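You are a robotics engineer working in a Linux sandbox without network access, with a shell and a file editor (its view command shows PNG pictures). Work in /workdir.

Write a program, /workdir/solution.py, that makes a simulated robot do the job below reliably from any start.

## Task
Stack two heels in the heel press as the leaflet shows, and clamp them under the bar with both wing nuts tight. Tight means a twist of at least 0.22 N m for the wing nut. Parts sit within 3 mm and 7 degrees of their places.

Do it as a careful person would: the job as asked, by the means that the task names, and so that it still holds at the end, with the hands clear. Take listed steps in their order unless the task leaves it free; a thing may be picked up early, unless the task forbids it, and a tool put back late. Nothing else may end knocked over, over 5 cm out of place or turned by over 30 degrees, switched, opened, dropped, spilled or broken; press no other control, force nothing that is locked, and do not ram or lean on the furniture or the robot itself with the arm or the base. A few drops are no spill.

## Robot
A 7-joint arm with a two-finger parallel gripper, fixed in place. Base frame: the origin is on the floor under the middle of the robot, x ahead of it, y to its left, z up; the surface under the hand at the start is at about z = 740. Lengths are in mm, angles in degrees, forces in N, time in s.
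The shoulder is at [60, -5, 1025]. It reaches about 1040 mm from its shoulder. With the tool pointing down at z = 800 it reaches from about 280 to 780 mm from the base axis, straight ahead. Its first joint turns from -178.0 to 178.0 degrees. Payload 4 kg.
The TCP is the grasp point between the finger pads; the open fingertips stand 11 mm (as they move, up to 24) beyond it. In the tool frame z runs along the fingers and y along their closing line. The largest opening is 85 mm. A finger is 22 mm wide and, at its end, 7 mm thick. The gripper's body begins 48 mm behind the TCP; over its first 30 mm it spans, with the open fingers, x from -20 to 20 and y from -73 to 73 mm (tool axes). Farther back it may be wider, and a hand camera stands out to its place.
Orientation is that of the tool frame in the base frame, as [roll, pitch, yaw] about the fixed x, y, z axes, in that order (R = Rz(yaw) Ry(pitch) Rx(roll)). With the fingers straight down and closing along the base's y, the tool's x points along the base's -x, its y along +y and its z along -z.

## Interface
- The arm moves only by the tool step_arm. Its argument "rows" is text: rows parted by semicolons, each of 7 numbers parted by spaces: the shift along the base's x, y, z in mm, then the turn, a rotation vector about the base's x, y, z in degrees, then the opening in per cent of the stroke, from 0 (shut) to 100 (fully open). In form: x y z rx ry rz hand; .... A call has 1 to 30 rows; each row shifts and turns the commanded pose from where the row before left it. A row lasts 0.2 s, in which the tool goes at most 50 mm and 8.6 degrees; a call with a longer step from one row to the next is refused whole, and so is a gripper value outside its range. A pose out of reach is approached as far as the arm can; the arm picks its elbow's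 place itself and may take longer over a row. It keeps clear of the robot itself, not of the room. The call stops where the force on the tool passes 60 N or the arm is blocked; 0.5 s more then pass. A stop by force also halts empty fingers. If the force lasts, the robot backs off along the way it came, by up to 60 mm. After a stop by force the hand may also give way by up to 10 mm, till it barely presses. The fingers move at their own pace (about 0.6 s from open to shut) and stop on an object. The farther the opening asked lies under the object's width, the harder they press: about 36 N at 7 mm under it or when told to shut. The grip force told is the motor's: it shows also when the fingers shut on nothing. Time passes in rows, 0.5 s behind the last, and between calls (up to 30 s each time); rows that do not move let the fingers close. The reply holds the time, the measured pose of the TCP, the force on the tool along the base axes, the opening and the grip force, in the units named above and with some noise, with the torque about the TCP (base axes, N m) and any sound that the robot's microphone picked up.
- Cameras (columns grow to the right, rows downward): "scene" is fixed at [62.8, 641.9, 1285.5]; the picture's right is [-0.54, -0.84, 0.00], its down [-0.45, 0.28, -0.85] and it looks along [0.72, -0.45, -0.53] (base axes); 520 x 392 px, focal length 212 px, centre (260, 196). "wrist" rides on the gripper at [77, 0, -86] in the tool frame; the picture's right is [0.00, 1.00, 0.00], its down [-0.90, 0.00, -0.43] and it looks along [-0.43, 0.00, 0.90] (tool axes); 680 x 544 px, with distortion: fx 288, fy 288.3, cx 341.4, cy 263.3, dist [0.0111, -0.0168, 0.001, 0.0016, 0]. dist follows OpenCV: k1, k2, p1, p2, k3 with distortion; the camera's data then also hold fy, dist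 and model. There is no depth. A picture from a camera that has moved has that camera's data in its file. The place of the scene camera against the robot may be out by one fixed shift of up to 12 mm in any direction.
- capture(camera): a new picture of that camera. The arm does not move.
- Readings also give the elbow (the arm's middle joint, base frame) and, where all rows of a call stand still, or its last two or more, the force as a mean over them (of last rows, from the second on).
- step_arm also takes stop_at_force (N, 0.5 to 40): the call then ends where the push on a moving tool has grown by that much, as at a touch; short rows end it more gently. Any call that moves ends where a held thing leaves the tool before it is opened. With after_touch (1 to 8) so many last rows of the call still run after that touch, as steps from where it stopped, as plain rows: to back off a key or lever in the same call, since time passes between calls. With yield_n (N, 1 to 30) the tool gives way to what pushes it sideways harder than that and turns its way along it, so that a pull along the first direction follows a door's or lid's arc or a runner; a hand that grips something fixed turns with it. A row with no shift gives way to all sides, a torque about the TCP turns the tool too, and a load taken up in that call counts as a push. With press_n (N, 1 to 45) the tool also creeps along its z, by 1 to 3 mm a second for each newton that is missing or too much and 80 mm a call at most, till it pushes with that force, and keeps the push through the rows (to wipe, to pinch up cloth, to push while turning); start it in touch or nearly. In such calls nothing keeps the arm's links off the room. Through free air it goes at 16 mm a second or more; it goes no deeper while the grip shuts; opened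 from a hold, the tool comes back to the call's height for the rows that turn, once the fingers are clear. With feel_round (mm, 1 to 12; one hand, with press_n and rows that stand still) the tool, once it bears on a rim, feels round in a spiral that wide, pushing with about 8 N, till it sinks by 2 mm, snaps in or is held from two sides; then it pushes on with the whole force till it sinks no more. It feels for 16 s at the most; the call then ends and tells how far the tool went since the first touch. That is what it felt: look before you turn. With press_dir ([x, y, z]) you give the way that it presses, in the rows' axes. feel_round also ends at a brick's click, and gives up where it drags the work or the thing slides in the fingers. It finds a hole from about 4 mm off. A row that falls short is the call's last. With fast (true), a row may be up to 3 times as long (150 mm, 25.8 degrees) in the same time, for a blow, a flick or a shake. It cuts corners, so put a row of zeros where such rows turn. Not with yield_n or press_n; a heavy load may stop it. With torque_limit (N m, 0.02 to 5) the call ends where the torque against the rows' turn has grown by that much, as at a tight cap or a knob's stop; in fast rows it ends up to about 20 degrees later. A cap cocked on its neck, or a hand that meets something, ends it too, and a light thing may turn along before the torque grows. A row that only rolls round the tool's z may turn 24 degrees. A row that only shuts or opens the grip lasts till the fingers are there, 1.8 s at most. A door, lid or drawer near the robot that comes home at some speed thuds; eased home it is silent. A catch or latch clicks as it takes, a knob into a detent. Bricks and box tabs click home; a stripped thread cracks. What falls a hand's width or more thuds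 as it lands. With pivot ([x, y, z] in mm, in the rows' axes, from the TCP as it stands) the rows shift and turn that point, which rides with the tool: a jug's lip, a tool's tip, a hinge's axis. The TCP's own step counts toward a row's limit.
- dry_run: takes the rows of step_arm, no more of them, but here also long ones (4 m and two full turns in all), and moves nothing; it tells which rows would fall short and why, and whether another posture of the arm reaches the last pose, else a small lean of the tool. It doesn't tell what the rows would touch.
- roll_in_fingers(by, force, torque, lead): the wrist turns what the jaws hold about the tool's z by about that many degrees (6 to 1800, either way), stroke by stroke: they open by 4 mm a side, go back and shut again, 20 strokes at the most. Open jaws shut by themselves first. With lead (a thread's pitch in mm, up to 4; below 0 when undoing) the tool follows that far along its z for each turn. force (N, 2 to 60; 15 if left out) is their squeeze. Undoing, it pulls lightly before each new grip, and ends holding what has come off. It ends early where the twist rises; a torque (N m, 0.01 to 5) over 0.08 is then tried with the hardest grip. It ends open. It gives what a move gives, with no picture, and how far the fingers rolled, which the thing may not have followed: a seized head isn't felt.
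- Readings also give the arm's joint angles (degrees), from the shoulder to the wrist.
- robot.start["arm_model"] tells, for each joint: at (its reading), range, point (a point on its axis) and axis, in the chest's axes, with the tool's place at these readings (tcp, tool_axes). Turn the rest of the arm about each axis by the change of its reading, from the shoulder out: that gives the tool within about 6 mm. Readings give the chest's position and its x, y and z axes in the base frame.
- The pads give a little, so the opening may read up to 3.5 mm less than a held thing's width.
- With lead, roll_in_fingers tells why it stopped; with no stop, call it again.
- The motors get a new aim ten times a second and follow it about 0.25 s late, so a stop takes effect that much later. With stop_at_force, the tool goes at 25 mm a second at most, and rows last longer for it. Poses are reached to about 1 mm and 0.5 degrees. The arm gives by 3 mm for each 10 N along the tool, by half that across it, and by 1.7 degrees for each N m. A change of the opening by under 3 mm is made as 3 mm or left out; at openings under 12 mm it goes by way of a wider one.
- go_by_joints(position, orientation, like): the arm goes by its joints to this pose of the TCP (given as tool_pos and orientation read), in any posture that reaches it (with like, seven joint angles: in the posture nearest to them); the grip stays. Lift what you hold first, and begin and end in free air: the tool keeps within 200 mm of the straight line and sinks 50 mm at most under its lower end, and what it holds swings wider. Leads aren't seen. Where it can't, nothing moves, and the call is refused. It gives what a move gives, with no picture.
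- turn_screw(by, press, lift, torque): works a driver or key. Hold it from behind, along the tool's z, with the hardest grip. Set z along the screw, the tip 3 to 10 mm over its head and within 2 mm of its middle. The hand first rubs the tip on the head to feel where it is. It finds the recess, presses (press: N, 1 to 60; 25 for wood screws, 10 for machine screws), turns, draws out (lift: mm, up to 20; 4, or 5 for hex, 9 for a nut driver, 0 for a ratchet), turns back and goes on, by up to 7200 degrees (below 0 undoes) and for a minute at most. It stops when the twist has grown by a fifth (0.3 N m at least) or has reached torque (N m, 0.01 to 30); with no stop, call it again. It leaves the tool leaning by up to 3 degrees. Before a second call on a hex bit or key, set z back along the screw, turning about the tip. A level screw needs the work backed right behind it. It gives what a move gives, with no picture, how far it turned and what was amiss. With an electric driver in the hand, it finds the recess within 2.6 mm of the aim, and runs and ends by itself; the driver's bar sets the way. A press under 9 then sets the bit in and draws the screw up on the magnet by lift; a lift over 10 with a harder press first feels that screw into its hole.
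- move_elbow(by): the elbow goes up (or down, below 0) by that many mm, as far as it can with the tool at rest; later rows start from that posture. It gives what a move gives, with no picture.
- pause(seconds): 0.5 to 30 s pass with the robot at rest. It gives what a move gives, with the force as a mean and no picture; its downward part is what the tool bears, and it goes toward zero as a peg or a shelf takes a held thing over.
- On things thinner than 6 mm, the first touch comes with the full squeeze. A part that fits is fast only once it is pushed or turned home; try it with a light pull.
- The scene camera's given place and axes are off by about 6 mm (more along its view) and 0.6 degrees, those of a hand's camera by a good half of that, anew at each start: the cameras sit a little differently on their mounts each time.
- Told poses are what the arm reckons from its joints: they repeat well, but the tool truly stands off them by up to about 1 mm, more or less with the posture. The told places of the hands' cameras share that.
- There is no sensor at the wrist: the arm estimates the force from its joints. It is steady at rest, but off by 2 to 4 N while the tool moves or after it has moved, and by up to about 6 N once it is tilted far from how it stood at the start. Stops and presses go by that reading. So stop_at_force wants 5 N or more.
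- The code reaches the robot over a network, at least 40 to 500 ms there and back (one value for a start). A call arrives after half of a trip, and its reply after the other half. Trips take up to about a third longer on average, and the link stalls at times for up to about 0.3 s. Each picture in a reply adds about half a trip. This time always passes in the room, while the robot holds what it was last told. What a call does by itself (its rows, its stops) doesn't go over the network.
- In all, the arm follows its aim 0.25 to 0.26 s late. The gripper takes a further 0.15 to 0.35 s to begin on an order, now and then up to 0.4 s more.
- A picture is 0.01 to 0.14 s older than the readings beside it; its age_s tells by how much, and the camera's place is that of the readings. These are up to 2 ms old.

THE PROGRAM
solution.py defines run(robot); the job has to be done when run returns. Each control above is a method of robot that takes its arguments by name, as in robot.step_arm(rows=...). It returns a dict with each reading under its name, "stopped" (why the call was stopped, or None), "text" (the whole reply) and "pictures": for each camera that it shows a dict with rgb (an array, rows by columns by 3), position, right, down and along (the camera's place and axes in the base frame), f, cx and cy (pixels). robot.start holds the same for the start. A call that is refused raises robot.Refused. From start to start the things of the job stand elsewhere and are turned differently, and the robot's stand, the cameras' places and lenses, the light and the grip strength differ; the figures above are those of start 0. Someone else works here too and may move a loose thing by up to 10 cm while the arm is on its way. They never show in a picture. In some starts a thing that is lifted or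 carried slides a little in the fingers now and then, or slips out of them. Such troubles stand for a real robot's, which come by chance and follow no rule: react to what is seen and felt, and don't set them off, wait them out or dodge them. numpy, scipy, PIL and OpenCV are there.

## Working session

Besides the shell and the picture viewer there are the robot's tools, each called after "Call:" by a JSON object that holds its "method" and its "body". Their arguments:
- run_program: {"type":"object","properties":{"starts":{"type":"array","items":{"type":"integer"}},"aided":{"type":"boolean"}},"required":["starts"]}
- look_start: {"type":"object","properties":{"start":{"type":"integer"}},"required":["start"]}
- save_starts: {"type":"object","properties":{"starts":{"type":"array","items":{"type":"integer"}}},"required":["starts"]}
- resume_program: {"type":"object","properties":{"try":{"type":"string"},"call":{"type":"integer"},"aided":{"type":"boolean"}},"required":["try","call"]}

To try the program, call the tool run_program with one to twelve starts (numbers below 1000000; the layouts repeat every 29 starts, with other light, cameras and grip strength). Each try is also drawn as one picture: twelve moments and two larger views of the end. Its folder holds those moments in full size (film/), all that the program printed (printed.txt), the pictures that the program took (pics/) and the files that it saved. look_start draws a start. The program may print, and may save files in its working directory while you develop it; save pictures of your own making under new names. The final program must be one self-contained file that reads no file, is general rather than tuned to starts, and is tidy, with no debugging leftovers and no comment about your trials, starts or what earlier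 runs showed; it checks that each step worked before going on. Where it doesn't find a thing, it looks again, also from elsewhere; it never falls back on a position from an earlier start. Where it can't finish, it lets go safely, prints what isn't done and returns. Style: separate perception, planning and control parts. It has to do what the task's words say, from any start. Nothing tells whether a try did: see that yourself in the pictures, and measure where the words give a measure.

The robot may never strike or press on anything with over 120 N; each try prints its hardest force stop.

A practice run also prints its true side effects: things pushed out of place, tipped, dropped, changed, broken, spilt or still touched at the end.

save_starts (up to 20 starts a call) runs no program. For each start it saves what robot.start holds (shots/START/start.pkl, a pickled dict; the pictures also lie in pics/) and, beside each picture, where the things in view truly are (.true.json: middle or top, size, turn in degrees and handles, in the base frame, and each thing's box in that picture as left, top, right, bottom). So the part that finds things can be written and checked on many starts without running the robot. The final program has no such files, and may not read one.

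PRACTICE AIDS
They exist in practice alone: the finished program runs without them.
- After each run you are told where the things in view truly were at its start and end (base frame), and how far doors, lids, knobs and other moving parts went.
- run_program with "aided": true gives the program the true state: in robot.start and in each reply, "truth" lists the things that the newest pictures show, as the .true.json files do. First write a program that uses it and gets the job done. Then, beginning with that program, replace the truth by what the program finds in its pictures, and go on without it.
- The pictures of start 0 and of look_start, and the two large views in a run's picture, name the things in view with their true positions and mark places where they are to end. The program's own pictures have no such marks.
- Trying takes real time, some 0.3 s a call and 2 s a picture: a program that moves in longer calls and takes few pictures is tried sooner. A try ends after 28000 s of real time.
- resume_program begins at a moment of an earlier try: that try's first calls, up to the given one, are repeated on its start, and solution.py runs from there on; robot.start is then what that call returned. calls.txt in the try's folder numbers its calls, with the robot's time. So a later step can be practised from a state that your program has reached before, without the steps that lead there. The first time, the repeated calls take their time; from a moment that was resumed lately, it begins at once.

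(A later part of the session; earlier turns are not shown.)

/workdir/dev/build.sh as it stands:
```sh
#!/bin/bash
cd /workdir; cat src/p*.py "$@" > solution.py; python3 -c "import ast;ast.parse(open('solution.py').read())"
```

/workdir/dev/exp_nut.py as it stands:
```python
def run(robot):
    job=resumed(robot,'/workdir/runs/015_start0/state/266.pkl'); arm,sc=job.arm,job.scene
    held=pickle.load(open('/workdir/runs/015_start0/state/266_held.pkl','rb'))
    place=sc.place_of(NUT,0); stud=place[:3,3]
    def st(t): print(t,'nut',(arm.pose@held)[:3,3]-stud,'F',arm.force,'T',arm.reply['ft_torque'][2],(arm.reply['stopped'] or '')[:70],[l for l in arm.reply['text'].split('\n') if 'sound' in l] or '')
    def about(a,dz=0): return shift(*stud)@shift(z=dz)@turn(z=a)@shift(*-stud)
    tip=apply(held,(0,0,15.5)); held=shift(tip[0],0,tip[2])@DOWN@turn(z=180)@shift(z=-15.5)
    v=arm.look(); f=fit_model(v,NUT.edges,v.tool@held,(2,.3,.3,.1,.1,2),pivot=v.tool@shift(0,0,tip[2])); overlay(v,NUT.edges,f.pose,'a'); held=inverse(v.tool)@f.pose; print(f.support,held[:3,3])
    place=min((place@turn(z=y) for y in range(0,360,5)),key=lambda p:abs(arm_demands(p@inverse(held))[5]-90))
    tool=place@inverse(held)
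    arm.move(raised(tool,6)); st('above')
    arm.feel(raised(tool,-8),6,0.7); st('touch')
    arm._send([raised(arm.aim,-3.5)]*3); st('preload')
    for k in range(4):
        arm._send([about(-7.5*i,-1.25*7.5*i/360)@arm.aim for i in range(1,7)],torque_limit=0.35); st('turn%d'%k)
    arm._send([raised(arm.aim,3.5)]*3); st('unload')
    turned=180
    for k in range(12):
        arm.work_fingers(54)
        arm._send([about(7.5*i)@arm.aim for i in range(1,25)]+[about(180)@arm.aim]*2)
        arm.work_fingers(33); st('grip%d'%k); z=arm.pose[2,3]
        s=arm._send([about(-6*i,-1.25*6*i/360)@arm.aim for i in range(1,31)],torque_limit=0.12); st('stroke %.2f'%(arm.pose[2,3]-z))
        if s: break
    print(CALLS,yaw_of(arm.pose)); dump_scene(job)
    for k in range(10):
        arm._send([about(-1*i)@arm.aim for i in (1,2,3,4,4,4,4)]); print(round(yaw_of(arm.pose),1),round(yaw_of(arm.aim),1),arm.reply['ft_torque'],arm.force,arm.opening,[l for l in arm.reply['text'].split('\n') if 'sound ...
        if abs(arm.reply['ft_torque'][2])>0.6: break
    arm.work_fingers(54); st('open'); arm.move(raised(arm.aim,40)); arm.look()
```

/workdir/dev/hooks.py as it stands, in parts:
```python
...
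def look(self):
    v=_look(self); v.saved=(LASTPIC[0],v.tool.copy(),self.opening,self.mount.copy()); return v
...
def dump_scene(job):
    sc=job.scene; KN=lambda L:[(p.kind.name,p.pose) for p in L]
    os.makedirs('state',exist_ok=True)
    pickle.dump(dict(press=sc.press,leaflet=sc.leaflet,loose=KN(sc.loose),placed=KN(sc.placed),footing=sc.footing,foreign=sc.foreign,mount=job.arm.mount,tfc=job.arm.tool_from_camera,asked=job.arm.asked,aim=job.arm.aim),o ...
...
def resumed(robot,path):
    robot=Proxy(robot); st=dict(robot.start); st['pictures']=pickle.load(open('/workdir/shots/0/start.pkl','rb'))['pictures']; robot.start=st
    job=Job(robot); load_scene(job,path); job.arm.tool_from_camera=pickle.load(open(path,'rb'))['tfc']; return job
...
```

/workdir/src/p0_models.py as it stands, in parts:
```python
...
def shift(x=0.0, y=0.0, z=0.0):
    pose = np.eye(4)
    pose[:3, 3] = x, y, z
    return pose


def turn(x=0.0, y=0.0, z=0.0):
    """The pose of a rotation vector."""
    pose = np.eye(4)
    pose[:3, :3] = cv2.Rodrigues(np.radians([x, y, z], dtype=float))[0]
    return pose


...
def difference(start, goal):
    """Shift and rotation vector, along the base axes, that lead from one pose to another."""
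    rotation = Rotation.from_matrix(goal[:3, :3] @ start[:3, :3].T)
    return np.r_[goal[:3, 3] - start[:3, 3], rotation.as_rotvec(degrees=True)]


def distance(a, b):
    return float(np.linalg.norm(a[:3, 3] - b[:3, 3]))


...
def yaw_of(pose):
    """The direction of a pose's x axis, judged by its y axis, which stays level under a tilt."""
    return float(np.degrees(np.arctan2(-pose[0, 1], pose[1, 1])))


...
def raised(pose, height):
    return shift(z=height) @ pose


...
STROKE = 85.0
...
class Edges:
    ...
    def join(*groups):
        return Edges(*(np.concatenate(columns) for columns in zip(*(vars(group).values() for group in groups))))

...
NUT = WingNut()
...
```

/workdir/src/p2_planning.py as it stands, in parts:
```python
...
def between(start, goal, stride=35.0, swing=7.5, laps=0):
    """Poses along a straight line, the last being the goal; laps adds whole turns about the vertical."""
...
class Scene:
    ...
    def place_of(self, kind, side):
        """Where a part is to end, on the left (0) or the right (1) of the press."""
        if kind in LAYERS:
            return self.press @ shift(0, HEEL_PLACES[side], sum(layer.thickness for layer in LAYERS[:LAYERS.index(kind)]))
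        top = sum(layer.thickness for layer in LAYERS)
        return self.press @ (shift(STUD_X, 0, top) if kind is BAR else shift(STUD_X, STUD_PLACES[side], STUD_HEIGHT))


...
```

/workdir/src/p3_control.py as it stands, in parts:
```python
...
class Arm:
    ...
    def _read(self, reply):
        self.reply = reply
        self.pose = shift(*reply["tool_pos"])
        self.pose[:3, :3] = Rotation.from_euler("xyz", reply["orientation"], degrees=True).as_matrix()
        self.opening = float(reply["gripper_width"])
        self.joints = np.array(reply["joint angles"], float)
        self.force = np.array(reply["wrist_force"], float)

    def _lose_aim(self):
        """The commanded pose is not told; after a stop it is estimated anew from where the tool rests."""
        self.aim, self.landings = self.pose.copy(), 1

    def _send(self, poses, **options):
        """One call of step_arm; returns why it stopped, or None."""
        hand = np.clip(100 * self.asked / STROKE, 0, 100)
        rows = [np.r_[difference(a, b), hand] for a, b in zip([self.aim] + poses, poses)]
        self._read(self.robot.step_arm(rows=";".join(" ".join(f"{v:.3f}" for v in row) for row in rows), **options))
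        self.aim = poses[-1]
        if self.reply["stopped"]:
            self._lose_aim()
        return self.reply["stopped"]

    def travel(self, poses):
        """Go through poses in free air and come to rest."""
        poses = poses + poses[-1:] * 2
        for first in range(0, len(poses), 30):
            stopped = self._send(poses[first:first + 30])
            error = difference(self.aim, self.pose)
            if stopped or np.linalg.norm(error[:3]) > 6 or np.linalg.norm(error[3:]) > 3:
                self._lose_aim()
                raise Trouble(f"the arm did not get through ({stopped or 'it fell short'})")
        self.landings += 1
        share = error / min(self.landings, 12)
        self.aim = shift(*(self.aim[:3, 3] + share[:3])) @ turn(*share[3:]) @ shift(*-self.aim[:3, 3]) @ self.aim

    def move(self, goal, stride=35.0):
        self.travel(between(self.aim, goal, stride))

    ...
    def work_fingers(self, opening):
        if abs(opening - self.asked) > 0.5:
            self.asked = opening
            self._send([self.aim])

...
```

Call:
{"method": "resume_program", "body": {"try": "015_start0", "call": 266}}

```text
start 0: the program ran to its end; ended at 578 s after 26 calls; force stops 0; side effects: none; picture: runs/017_start0/film.png
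truly, at the start (base frame, mm): largest heel lift middle [755.0, 289.0, 744.0], turned -75.0 degrees; large heel lift middle [475.0, -363.0, 744.0], turned 86.0 degrees; medium heel lift middle [691.0, 431.0, 744.0], turned 84.0 degrees; small heel lift middle [613.0, -195.0, 744.0], turned 178.0 degrees; rubber heel tip middle [509.0, 300.0, 744.0], turned 147.0 degrees; largest heel lift middle [680.0, -324.0, 744.0], turned -94.0 degrees; large heel lift middle [729.0, 49.0, 744.0], turned -38.0 degrees; medium heel lift middle [429.0, 87.0, 744.0], turned 110.0 degrees; small heel lift middle [730.0, 194.0, 744.0], turned -107.0 degrees; rubber heel tip middle [438.0, -269.0, 744.0], turned -138.0 degrees; press bar middle [519.0, -21.0, 746.0], turned -91.0 degrees; wing nut middle [564.0, 197.0, 748.0], turned -27.0 degrees; wing nut middle [512.0, -236.0, 748.0], turned 14.0 degrees
truly, at the end (base frame, mm): largest heel lift middle [637.0, -46.0, 760.0], turned -90.0 degrees; large heel lift middle [634.0, -46.0, 769.0], turned -90.0 degrees; medium heel lift middle [633.0, 46.0, 778.0], turned -90.0 degrees; small heel lift middle [631.0, 46.0, 787.0], turned -90.0 degrees; rubber heel tip middle [630.0, 47.0, 796.0], turned -89.0 degrees; largest heel lift middle [636.0, 46.0, 760.0], turned -90.0 degrees; large heel lift middle [634.0, 46.0, 769.0], turned -90.0 degrees; medium heel lift middle [633.0, -46.0, 778.0], turned -90.0 degrees; small heel lift middle [630.0, -46.0, 787.0], turned -90.0 degrees; rubber heel tip middle [629.0, -46.0, 796.0], turned -89.0 degrees; press bar middle [630.0, 1.0, 806.0], turned -90.0 degrees; wing nut middle [564.0, 197.0, 748.0], turned -27.0 degrees; wing nut middle [630.0, 108.0, 827.0], turned 134.0 degrees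; heel leaflet middle [917.0, -10.0, 873.0], turned -90.0 degrees
0.987179487166831 [-0.27  0.2  30.73]
above nut [ 0.07 -0.41  6.79] F [ 1.  -0.1 -0.4] T -0.02  
touch nut [ 0.22 -0.52 -3.21] F [1.1 0.1 0.4] T 0.01 stopped in row 21: the force on the tool changed by as much as was ask 
preload nut [ 0.22 -0.52 -3.21] F [-0.5 -0.3  5.2] T 0.0  
turn0 nut [-0.02 -0.53 -3.41] F [ 0.5 -1.2  4.8] T 0.07  
turn1 nut [-0.27 -0.4  -3.61] F [-0.3  0.9  5.4] T 0.12  
turn2 nut [-0.34 -0.11 -3.71] F [-0.5 -1.5  6.5] T -0.01  
turn3 nut [-0.06  0.53 -4.01] F [0.2 0.6 4.3] T 0.0  
unload nut [-0.05  0.48 -4.01] F [1.7 0.4 0.4] T 0.01  
grip0 nut [ 0.46 -0.56 -3.91] F [ 1.8  0.1 -0.3] T 0.07  
stroke 0.00 nut [ 0.29 -0.57 -3.91] F [ 1.2  1.3 -0.8] T 0.18 stopped in row 5: the torque grew by the amount asked; the commanded p 
[279] -98.20000000000002
-102.0 -102.2 [-0.12, 0.1, 0.15] [ 1.   0.9 -0.7] 41.6 
-105.8 -106.2 [-0.15, 0.09, 0.22] [1.2 0.8 0.3] 41.6 
-110.0 -110.2 [0.04, 0.02, 0.16] [ 0.4 -0.3  0.6] 41.6 
-113.9 -114.2 [0.18, -0.01, 0.15] [ 0.1 -0.8  0.4] 41.6 
-118.0 -118.2 [0.34, 0.18, 0.18] [ 0.3 -1.8  1. ] 41.6 
-121.9 -122.2 [0.11, 0.15, 0.17] [ 0.7 -1.2  0.8] 41.6 
-126.1 -126.2 [0.06, 0.22, 0.17] [ 1.6 -0.7  0.5] 41.6 
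-130.1 -130.2 [0.13, 0.21, 0.15] [ 1.2 -0.1  1.6] 41.6 
-133.9 -134.2 [0.17, 0.11, 0.17] [ 0.6 -0.8  2.1] 41.6 
-138.0 -138.2 [0.11, 0.05, 0.1] [ 0.2 -0.6 -0.2] 41.6 
open nut [-0.17 -0.55 -4.11] F [ 0.2 -0.2 -0.1] T 0.08
```

```bash
cd /workdir; sed -i 's/torque_limit=0.12/torque_limit=0.28/; s/>0.6: break/>1.6: break/; s/for k in range(10):/for k in range(14):/' dev/exp_nut.py; sed -i "s/^    arm.work_fingers(54); st('open')/    arm._send([about(1*i)@arm.aim for i in (1,2,3,4,4,4,4)]); st('relax'); arm.work_fingers(54); st('open')/" dev/exp_nut.py; dev/build.sh dev/hooks.py dev/exp_nut.py
```

```text
(no output)
```

Call:
{"method": "resume_program", "body": {"try": "015_start0", "call": 266}}

```text
start 0: the program ran to its end; ended at 589 s after 31 calls; force stops 0; side effects: none; picture: runs/018_start0/film.png
truly, at the start (base frame, mm): largest heel lift middle [755.0, 289.0, 744.0], turned -75.0 degrees; large heel lift middle [475.0, -363.0, 744.0], turned 86.0 degrees; medium heel lift middle [691.0, 431.0, 744.0], turned 84.0 degrees; small heel lift middle [613.0, -195.0, 744.0], turned 178.0 degrees; rubber heel tip middle [509.0, 300.0, 744.0], turned 147.0 degrees; largest heel lift middle [680.0, -324.0, 744.0], turned -94.0 degrees; large heel lift middle [729.0, 49.0, 744.0], turned -38.0 degrees; medium heel lift middle [429.0, 87.0, 744.0], turned 110.0 degrees; small heel lift middle [730.0, 194.0, 744.0], turned -107.0 degrees; rubber heel tip middle [438.0, -269.0, 744.0], turned -138.0 degrees; press bar middle [519.0, -21.0, 746.0], turned -91.0 degrees; wing nut middle [564.0, 197.0, 748.0], turned -27.0 degrees; wing nut middle [512.0, -236.0, 748.0], turned 14.0 degrees
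truly, at the end (base frame, mm): largest heel lift middle [637.0, -46.0, 760.0], turned -90.0 degrees; large heel lift middle [634.0, -46.0, 769.0], turned -90.0 degrees; medium heel lift middle [633.0, 46.0, 778.0], turned -90.0 degrees; small heel lift middle [631.0, 46.0, 787.0], turned -90.0 degrees; rubber heel tip middle [630.0, 47.0, 796.0], turned -89.0 degrees; largest heel lift middle [636.0, 46.0, 760.0], turned -90.0 degrees; large heel lift middle [634.0, 46.0, 769.0], turned -90.0 degrees; medium heel lift middle [633.0, -46.0, 778.0], turned -90.0 degrees; small heel lift middle [630.0, -46.0, 787.0], turned -90.0 degrees; rubber heel tip middle [629.0, -46.0, 796.0], turned -89.0 degrees; press bar middle [630.0, 1.0, 806.0], turned -90.0 degrees; wing nut middle [564.0, 197.0, 748.0], turned -27.0 degrees; wing nut middle [630.0, 108.0, 827.0], turned 101.0 degrees; heel leaflet middle [917.0, -10.0, 873.0], turned -90.0 degrees
0.987179487166831 [-0.27  0.2  30.73]
above nut [ 0.07 -0.41  6.79] F [ 1.  -0.1 -0.4] T -0.02  
touch nut [ 0.22 -0.52 -3.21] F [1.1 0.1 0.4] T 0.01 stopped in row 21: the force on the tool changed by as much as was ask 
preload nut [ 0.22 -0.52 -3.21] F [-0.5 -0.1  5.1] T 0.01  
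turn0 nut [-0.02 -0.53 -3.41] F [ 0.2 -1.2  4.4] T 0.07  
turn1 nut [-0.31 -0.46 -3.61] F [-0.4  1.   5.3] T 0.1  
turn2 nut [-0.37 -0.15 -3.71] F [-0.3 -1.2  6. ] T 0.01  
turn3 nut [-0.06  0.53 -4.01] F [0.1 0.2 4.7] T 0.01  
unload nut [-0.06  0.53 -4.01] F [1.5 0.3 0.2] T 0.02  
grip0 nut [ 0.31 -0.3  -3.01] F [ 1.9 -0.8  0.2] T 0.0  
stroke -0.10 nut [ 0.12 -0.31 -3.11] F [1.  0.  0.4] T 0.13 stopped in row 7: the torque grew by the amount asked; the commanded p 
[279] -118.20069813311854
-122.1 -122.2 [0.22, -0.03, 0.18] [ 0.3 -1.3  0.9] 41.6 
-126.1 -126.2 [0.09, 0.29, 0.13] [ 1.7  0.  -0.2] 41.6 
-130.0 -130.2 [0.2, 0.35, 0.09] [ 2.1 -0.9  1.2] 41.6 
-134.2 -134.2 [-0.06, 0.32, 0.11] [ 1.9  0.4 -0.1] 41.6 
-138.0 -138.2 [-0.04, 0.47, 0.05] [2.5 0.2 0.7] 41.6 
-142.3 -142.2 [0.0, 0.46, 0.11] [2.  0.  0.6] 41.6 
-146.2 -146.2 [-0.06, 0.39, 0.08] [1.8 0.3 1.1] 41.6 
-150.1 -150.2 [-0.11, 0.31, 0.07] [1.1 0.9 0.5] 41.6 
-154.1 -154.2 [-0.14, 0.32, 0.13] [1.4 1.2 0.7] 41.6 
-158.0 -158.2 [-0.12, 0.3, 0.15] [ 1.8  1.4 -0.5] 41.6 
-162.1 -162.2 [-0.11, 0.16, 0.17] [0.7 0.9 1.1] 41.6 
-166.2 -166.2 [0.09, -0.08, 0.19] [-0.6 -0.5  0.3] 41.6 
-170.2 -170.2 [0.09, -0.04, 0.12] [-0.3 -0.6 -0.2] 41.6 
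-174.2 -174.2 [-0.1, 0.1, 0.1] [1.1 0.4 0. ] 41.6 
relax nut [-0.09 -0.35 -3.31] F [ 0.9  0.  -0.2] T 0.12  
open nut [-0.19 -0.35 -3.31] F [ 0.7 -0.1  0. ] T 0.14
```

```bash
cd /workdir; python3 - <<'E'
p='dev/exp_nut.py'; s=open(p).read()
a=s.index("    turned=180"); b=s.index("    print(CALLS,yaw_of")
s=s[:a]+'''    arm._send([raised(arm.aim,-1)]*2)
    for k in range(12):
        arm.work_fingers(54)
        arm._send([about(7.5*i)@arm.aim for i in range(1,26)]+[about(184)@arm.aim]+[about(180)@arm.aim]*2)
        arm.work_fingers(33); t=arm.reply['ft_torque'][2]; z=arm.pose[2,3]; out=[t]
        for j in range(6):
            s=arm._send([about(-5*i,-1.25*5*i/360)@arm.aim for i in range(1,7)],torque_limit=0.3); out.append(arm.reply['ft_torque'][2])
            if s:
                out.append('STOP'+s[14:18])
                break
        print(k,'z %.2f dz %.2f'%((arm.pose@held)[2,3]-stud[2],arm.pose[2,3]-z),out,arm.force)
        if s: break
'''+s[b:]
open(p,'w').write(s)
E
dev/build.sh dev/hooks.py dev/exp_nut.py
```

```text
(no output)
```

Call:
{"method": "resume_program", "body": {"try": "015_start0", "call": 266}}

```text
start 0: the program ran to its end; ended at 763 s after 105 calls; force stops 0; side effects: none; picture: runs/019_start0/film.png
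truly, at the start (base frame, mm): largest heel lift middle [755.0, 289.0, 744.0], turned -75.0 degrees; large heel lift middle [475.0, -363.0, 744.0], turned 86.0 degrees; medium heel lift middle [691.0, 431.0, 744.0], turned 84.0 degrees; small heel lift middle [613.0, -195.0, 744.0], turned 178.0 degrees; rubber heel tip middle [509.0, 300.0, 744.0], turned 147.0 degrees; largest heel lift middle [680.0, -324.0, 744.0], turned -94.0 degrees; large heel lift middle [729.0, 49.0, 744.0], turned -38.0 degrees; medium heel lift middle [429.0, 87.0, 744.0], turned 110.0 degrees; small heel lift middle [730.0, 194.0, 744.0], turned -107.0 degrees; rubber heel tip middle [438.0, -269.0, 744.0], turned -138.0 degrees; press bar middle [519.0, -21.0, 746.0], turned -91.0 degrees; wing nut middle [564.0, 197.0, 748.0], turned -27.0 degrees; wing nut middle [512.0, -236.0, 748.0], turned 14.0 degrees
truly, at the end (base frame, mm): largest heel lift middle [637.0, -46.0, 760.0], turned -90.0 degrees; large heel lift middle [634.0, -46.0, 769.0], turned -90.0 degrees; medium heel lift middle [633.0, 46.0, 778.0], turned -90.0 degrees; small heel lift middle [630.0, 46.0, 787.0], turned -90.0 degrees; rubber heel tip middle [629.0, 46.0, 796.0], turned -89.0 degrees; largest heel lift middle [636.0, 46.0, 760.0], turned -90.0 degrees; large heel lift middle [634.0, 46.0, 769.0], turned -90.0 degrees; medium heel lift middle [633.0, -46.0, 778.0], turned -90.0 degrees; small heel lift middle [630.0, -46.0, 787.0], turned -90.0 degrees; rubber heel tip middle [629.0, -46.0, 796.0], turned -89.0 degrees; press bar middle [629.0, 1.0, 806.0], turned -90.0 degrees; wing nut middle [564.0, 197.0, 748.0], turned -27.0 degrees; wing nut middle [630.0, 108.0, 822.0], turned 87.0 degrees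; heel leaflet middle [917.0, -10.0, 873.0], turned -90.0 degrees
0.987179487166831 [-0.28  0.2  30.74]
above nut [-0.17 -0.28  6.98] F [ 0.8  0.  -0.3] T -0.03  
touch nut [ 0.23 -0.58 -3.42] F [1.  0.7 0.8] T 0.0 stopped in row 20: the force on the tool changed by as much as was ask 
preload nut [ 0.23 -0.58 -3.42] F [-0.4  0.3  5.4] T 0.01  
turn0 nut [-0.02 -0.5  -3.62] F [ 0.6 -1.2  3.9] T 0.08  
turn1 nut [-0.37 -0.4  -3.72] F [-0.4  0.8  5.3] T 0.03  
turn2 nut [-0.4  -0.04 -3.92] F [ 0.  -1.   5.7] T 0.01  
turn3 nut [-0.06  0.48 -4.12] F [-0.8 -0.2  4.4] T 0.01  
unload nut [-0.06  0.48 -4.12] F [ 0.4  0.  -0.4] T 0.01  
0 z -4.92 dz -0.30 [0.0, -0.04, 0.02, 0.0, 0.03, 0.02, 0.11] [ 0.8 -0.9  0.4]
1 z -4.92 dz -0.40 [-0.05, 0.13, -0.13, 0.08, 0.11, 0.15, 0.15] [ 1.5 -0.3  1.5]
2 z -5.42 dz -0.60 [0.1, -0.01, -0.04, 0.07, 0.01, 0.09, 0.01] [-0.1  0.4  0.7]
3 z -5.52 dz -0.50 [-0.01, -0.11, 0.03, -0.03, 0.17, 0.06, 0.18] [ 1.3 -1.3 -2. ]
4 z -5.42 dz -0.50 [-0.02, 0.02, -0.01, 0.09, 0.15, 0.03, 0.03] [ 1.8  2.5 -1. ]
5 z -5.32 dz -0.60 [0.09, 0.11, 0.05, 0.02, 0.11, 0.04, 0.13] [ 2.   0.  -1.9]
6 z -5.62 dz -0.40 [0.01, -0.06, -0.01, 0.15, 0.17, -0.02, 0.12] [-0.9  0.4 -2.6]
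7 z -5.72 dz -0.50 [-0.03, 0.18, 0.09, 0.11, 0.07, -0.04, -0.03] [ 0.9  0.5 -3.9]
8 z -4.92 dz -0.20 [0.05, -0.1, 0.12, 'STOP 5: '] [ 1.1  0.1 -0.4]
[353] -132.6010472049944
-136.4 -136.6 [0.15, -0.01, 0.18] [ 0.3 -0.6  0.6] 41.6 
-140.2 -140.6 [0.11, -0.02, 0.16] [-0.3  0.2  0.7] 41.6 
-144.2 -144.6 [0.01, 0.16, 0.13] [0.4 0.2 0.2] 41.6 
-148.1 -148.6 [0.11, 0.11, 0.06] [-0.3  0.   0. ] 41.6 
-152.1 -152.6 [0.13, 0.19, 0.04] [ 0.5 -0.7  1. ] 41.6 
-156.3 -156.6 [0.08, 0.19, 0.04] [0.8 0.5 0.6] 41.6 
-160.2 -160.6 [0.29, 0.33, 0.02] [ 1.8 -1.4  1.1] 41.6 
-164.2 -164.6 [0.11, 0.32, 0.07] [1.6 0.  0.9] 41.6 
-168.1 -168.6 [0.21, 0.25, 0.11] [ 1.1 -0.4  0.7] 41.6 
-172.4 -172.6 [0.23, 0.21, 0.23] [ 0.8 -0.1  1.5] 41.6 
-176.1 -176.6 [0.09, 0.46, 0.2] [1.9 0.5 1. ] 41.6 
180.0 179.4 [0.22, 0.37, 0.11] [ 1.6 -0.9 -0.2] 41.6 
175.8 175.4 [0.16, 0.21, 0.08] [0.2 0.3 1. ] 41.6 
171.9 171.4 [0.2, 0.2, 0.09] [ 0.7 -0.4 -0.3] 41.6 
relax nut [ 0.33 -0.17 -5.12] F [ 1.3 -0.3  1. ] T 0.08  
open nut [ 0.33 -0.17 -5.12] F [ 1.3 -0.6  0.8] T 0.1
```

```bash
cd /workdir; tail -3 runs/019_start0/calls.txt; tail -2 runs/019_start0/joints.txt; cat > dev/exp_nut2.py <<'E'

def run(robot):
    job=resumed(robot,'/workdir/runs/019_start0/state/353.pkl'); arm,sc=job.arm,job.scene
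    arm._lose_aim(); arm.asked=54; CALLS[0]=371
    stud=sc.place_of(NUT,0)[:3,3]; home=arm.pose.copy()
    def about(a,dz=0): return shift(*stud)@shift(z=dz)@turn(z=a)@shift(*-stud)
    def raw(row,n):
        a=arm.pose.copy(); arm._read(arm.robot.step_arm(rows=';'.join([row]*n+['0 0 0 0 0 0 63.5']*2))); print(row,n,difference(a,arm.pose))
    raw('0 0 0.04 0 0 0.04 63.5',28); raw('0 0 0.04 0 0 0.04 63.5',28); raw('0 0 0.14 0 0 0.14 63.5',28); raw('0 0 0.26 0 0 0.26 63.5',28); raw('0 0 0.44 0 0 0.44 63.5',28); raw('0 0 0.02 0 0 5 63.5',28);raw('0 0 0.02 0 0 -5 63.5',28); raw('0 0 0.2 0 0 5 63.5',28);raw('0 0 0.2 0 0 -5 63.5',28)
    arm._lose_aim(); arm.move(about(176)@home,35) if 0 else None
    arm.travel(between(arm.aim,about(176)@home)); arm.move(raised(arm.aim,-42),10); arm.work_fingers(33); print(CALLS); dump_scene(job)
    for k in range(30):
        arm._send([about(-1.5*i)@arm.aim for i in (1,2,3,4,4,4)]); print(round(yaw_of(arm.pose),1),round(yaw_of(arm.aim),1),arm.reply['ft_torque'][2],arm.force[2],arm.opening,[l for l in arm.reply['text'].split('\n') if 'sound' in l] or '',end=' | ')
        if abs(arm.reply['ft_torque'][2])>1.7: break
    arm.work_fingers(54); arm.move(raised(arm.aim,40)); arm.look()
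E
dev/build.sh dev/hooks.py dev/exp_nut2.py
```

```text
369 761.9 s step_arm
370 763.2 s step_arm
371 763.3 s capture
369 step_arm [630.1, 108.0, 844.8] [179.7, -0.2, -4.3] [17.0, 47.1, 12.0, 73.5, -9.7, 60.3, -8.3] [357.0, 84.9, 1310.0]
370 step_arm [629.9, 108.5, 885.2] [179.7, -0.2, -4.3] [17.1, 44.4, 12.3, 70.8, -9.0, 65.6, -8.8] [344.0, 82.1, 1325.2]
```

Call:
{"method": "resume_program", "body": {"try": "019_start0", "call": 371}}

```text
start 0: the program ran to its end; ended at 888 s after 45 calls; force stops 0; side effects: none; picture: runs/020_start0/film.png
truly, at the start (base frame, mm): largest heel lift middle [755.0, 289.0, 744.0], turned -75.0 degrees; large heel lift middle [475.0, -363.0, 744.0], turned 86.0 degrees; medium heel lift middle [691.0, 431.0, 744.0], turned 84.0 degrees; small heel lift middle [613.0, -195.0, 744.0], turned 178.0 degrees; rubber heel tip middle [509.0, 300.0, 744.0], turned 147.0 degrees; largest heel lift middle [680.0, -324.0, 744.0], turned -94.0 degrees; large heel lift middle [729.0, 49.0, 744.0], turned -38.0 degrees; medium heel lift middle [429.0, 87.0, 744.0], turned 110.0 degrees; small heel lift middle [730.0, 194.0, 744.0], turned -107.0 degrees; rubber heel tip middle [438.0, -269.0, 744.0], turned -138.0 degrees; press bar middle [519.0, -21.0, 746.0], turned -91.0 degrees; wing nut middle [564.0, 197.0, 748.0], turned -27.0 degrees; wing nut middle [512.0, -236.0, 748.0], turned 14.0 degrees
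truly, at the end (base frame, mm): largest heel lift middle [637.0, -46.0, 760.0], turned -90.0 degrees; large heel lift middle [634.0, -46.0, 769.0], turned -90.0 degrees; medium heel lift middle [633.0, 46.0, 778.0], turned -90.0 degrees; small heel lift middle [630.0, 46.0, 788.0], turned -90.0 degrees; rubber heel tip middle [629.0, 46.0, 796.0], turned -89.0 degrees; largest heel lift middle [636.0, 46.0, 760.0], turned -90.0 degrees; large heel lift middle [634.0, 46.0, 769.0], turned -90.0 degrees; medium heel lift middle [633.0, -46.0, 778.0], turned -90.0 degrees; small heel lift middle [630.0, -46.0, 787.0], turned -90.0 degrees; rubber heel tip middle [629.0, -46.0, 796.0], turned -89.0 degrees; press bar middle [629.0, 1.0, 807.0], turned -90.0 degrees; wing nut middle [564.0, 197.0, 748.0], turned -27.0 degrees; wing nut middle [630.0, 108.0, 822.0], turned -93.0 degrees; heel leaflet middle [917.0, -10.0, 873.0], turned -90.0 degrees
0 0 0.04 0 0 0.04 63.5 28 [-0.1  0.  -0.2  0.   0.   1. ]
0 0 0.04 0 0 0.04 63.5 28 [ 0.  0.  0.  0. -0.  1.]
0 0 0.14 0 0 0.14 63.5 28 [ 0.3  0.1  2.3 -0.  -0.1  4. ]
0 0 0.26 0 0 0.26 63.5 28 [ 0.   -0.1   9.    0.01 -0.1   7.2 ]
0 0 0.44 0 0 0.44 63.5 28 [ 0.6  -0.1  11.5  -0.12  0.07 12.5 ]
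0 0 0.02 0 0 5 63.5 28 [ -0.5   -0.6   -0.6   -0.4    0.38 140.  ]
0 0 0.02 0 0 -5 63.5 28 [  -0.2     1.2     0.6     0.4    -0.25 -140.  ]
0 0 0.2 0 0 5 63.5 28 [  0.3   -0.4    5.3   -0.     0.13 139.9 ]
0 0 0.2 0 0 -5 63.5 28 [  -0.1    -0.4     5.6    -0.01    0.26 -140.  ]
[383]
-14.1 -14.3 0.09 -0.6 41.6  | -20.2 -20.3 0.05 0.5 41.6  | -26.0 -26.3 0.01 0.0 41.6  | -32.3 -32.3 0.04 1.0 41.6  | -38.2 -38.3 0.07 0.7 41.6  | -44.0 -44.3 0.09 -0.5 41.6  | -50.0 -50.3 0.03 0.8 41.6  | -56.2 -56.3 0.03 0.4 41.6  | -62.0 -62.3 0.07 0.7 41.6  | -68.2 -68.3 0.19 0.3 41.6  | -74.0 -74.3 0.2 2.0 41.6  | -80.0 -80.3 0.15 1.7 41.6  | -86.1 -86.3 0.16 1.1 41.6  | -92.2 -92.3 0.12 0.2 41.6  | -98.0 -98.3 0.02 -0.4 41.6  | -104.1 -104.3 0.13 0.7 41.6  | -110.3 -110.3 0.07 -0.6 41.6  | -116.2 -116.3 0.12 0.7 41.6  | -122.2 -122.3 0.02 0.3 41.6  | -128.0 -128.3 0.12 0.4 41.6  | -134.1 -134.3 0.11 0.9 41.6  | -140.0 -140.3 0.1 0.0 41.6  | -146.0 -146.3 0.19 0.6 41.6  | -152.2 -152.3 0.18 1.5 41.6  | -158.0 -158.3 0.21 1.7 41.6  | -163.9 -164.3 0.2 -1.0 41.6  | -170.1 -170.3 0.17 -1.3 41.6  | -176.1 -176.3 0.18 -2.7 41.6  | 178.1 177.7 0.09 -3.1 41.6  | 172.0 171.7 0.04 -2.4 41.6  |
```

```bash
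cd /workdir
python3 - <<'E'
p='src/p3_control.py'; s=open(p).read()
a=s.index("    def _send("); b=s.index("    def travel(")
s=s[:a]+'''    def _send(self, poses, **options):
        """One call of step_arm; returns why it stopped, or None. The robot takes shifts in tenths of a mm."""
        rows = []
        for pose in poses:
            row = difference(self.aim, pose)
            row = np.r_[row[:3].round(1), row[3:].round(2)]
            self.aim = stepped(self.aim, row)
            rows.append(" ".join(f"{value:.2f}" for value in (*row, np.clip(100 * self.asked / STROKE, 0, 100))))
        self._read(self.robot.step_arm(rows=";".join(rows), **options))
        if self.reply["stopped"]:
            self._lose_aim()
        return self.reply["stopped"]

'''+s[b:]
s=s.replace('''        share = error / min(self.landings, 12)
        self.aim = shift(*(self.aim[:3, 3] + share[:3])) @ turn(*share[3:]) @ shift(*-self.aim[:3, 3]) @ self.aim
''','''        self.aim = stepped(self.aim, error / min(self.landings, 12))
''')
open(p,'w').write(s)
p='src/p0_models.py'; s=open(p).read()
s=s.replace('''def distance(a, b):''','''def stepped(pose, row):
    """A pose after a shift and a turn along the base axes; the reverse of difference."""
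    return shift(*(pose[:3, 3] + row[:3])) @ turn(*row[3:]) @ shift(*-pose[:3, 3]) @ pose


def distance(a, b):''')
open(p,'w').write(s)
E
ls runs/020_start0/pics; python3 - <<'E'
import cv2,glob
f=sorted(glob.glob('/workdir/runs/020_start0/pics/*wrist.png'))[-1]
a=cv2.resize(cv2.imread(f)[200:420,220:460],None,fx=3.5,fy=3.5,interpolation=cv2.INTER_CUBIC)
cv2.imwrite('/tmp/m.png',a)
E
```

```text
424_wrist.json
424_wrist.png
472_wrist.json
472_wrist.png
```

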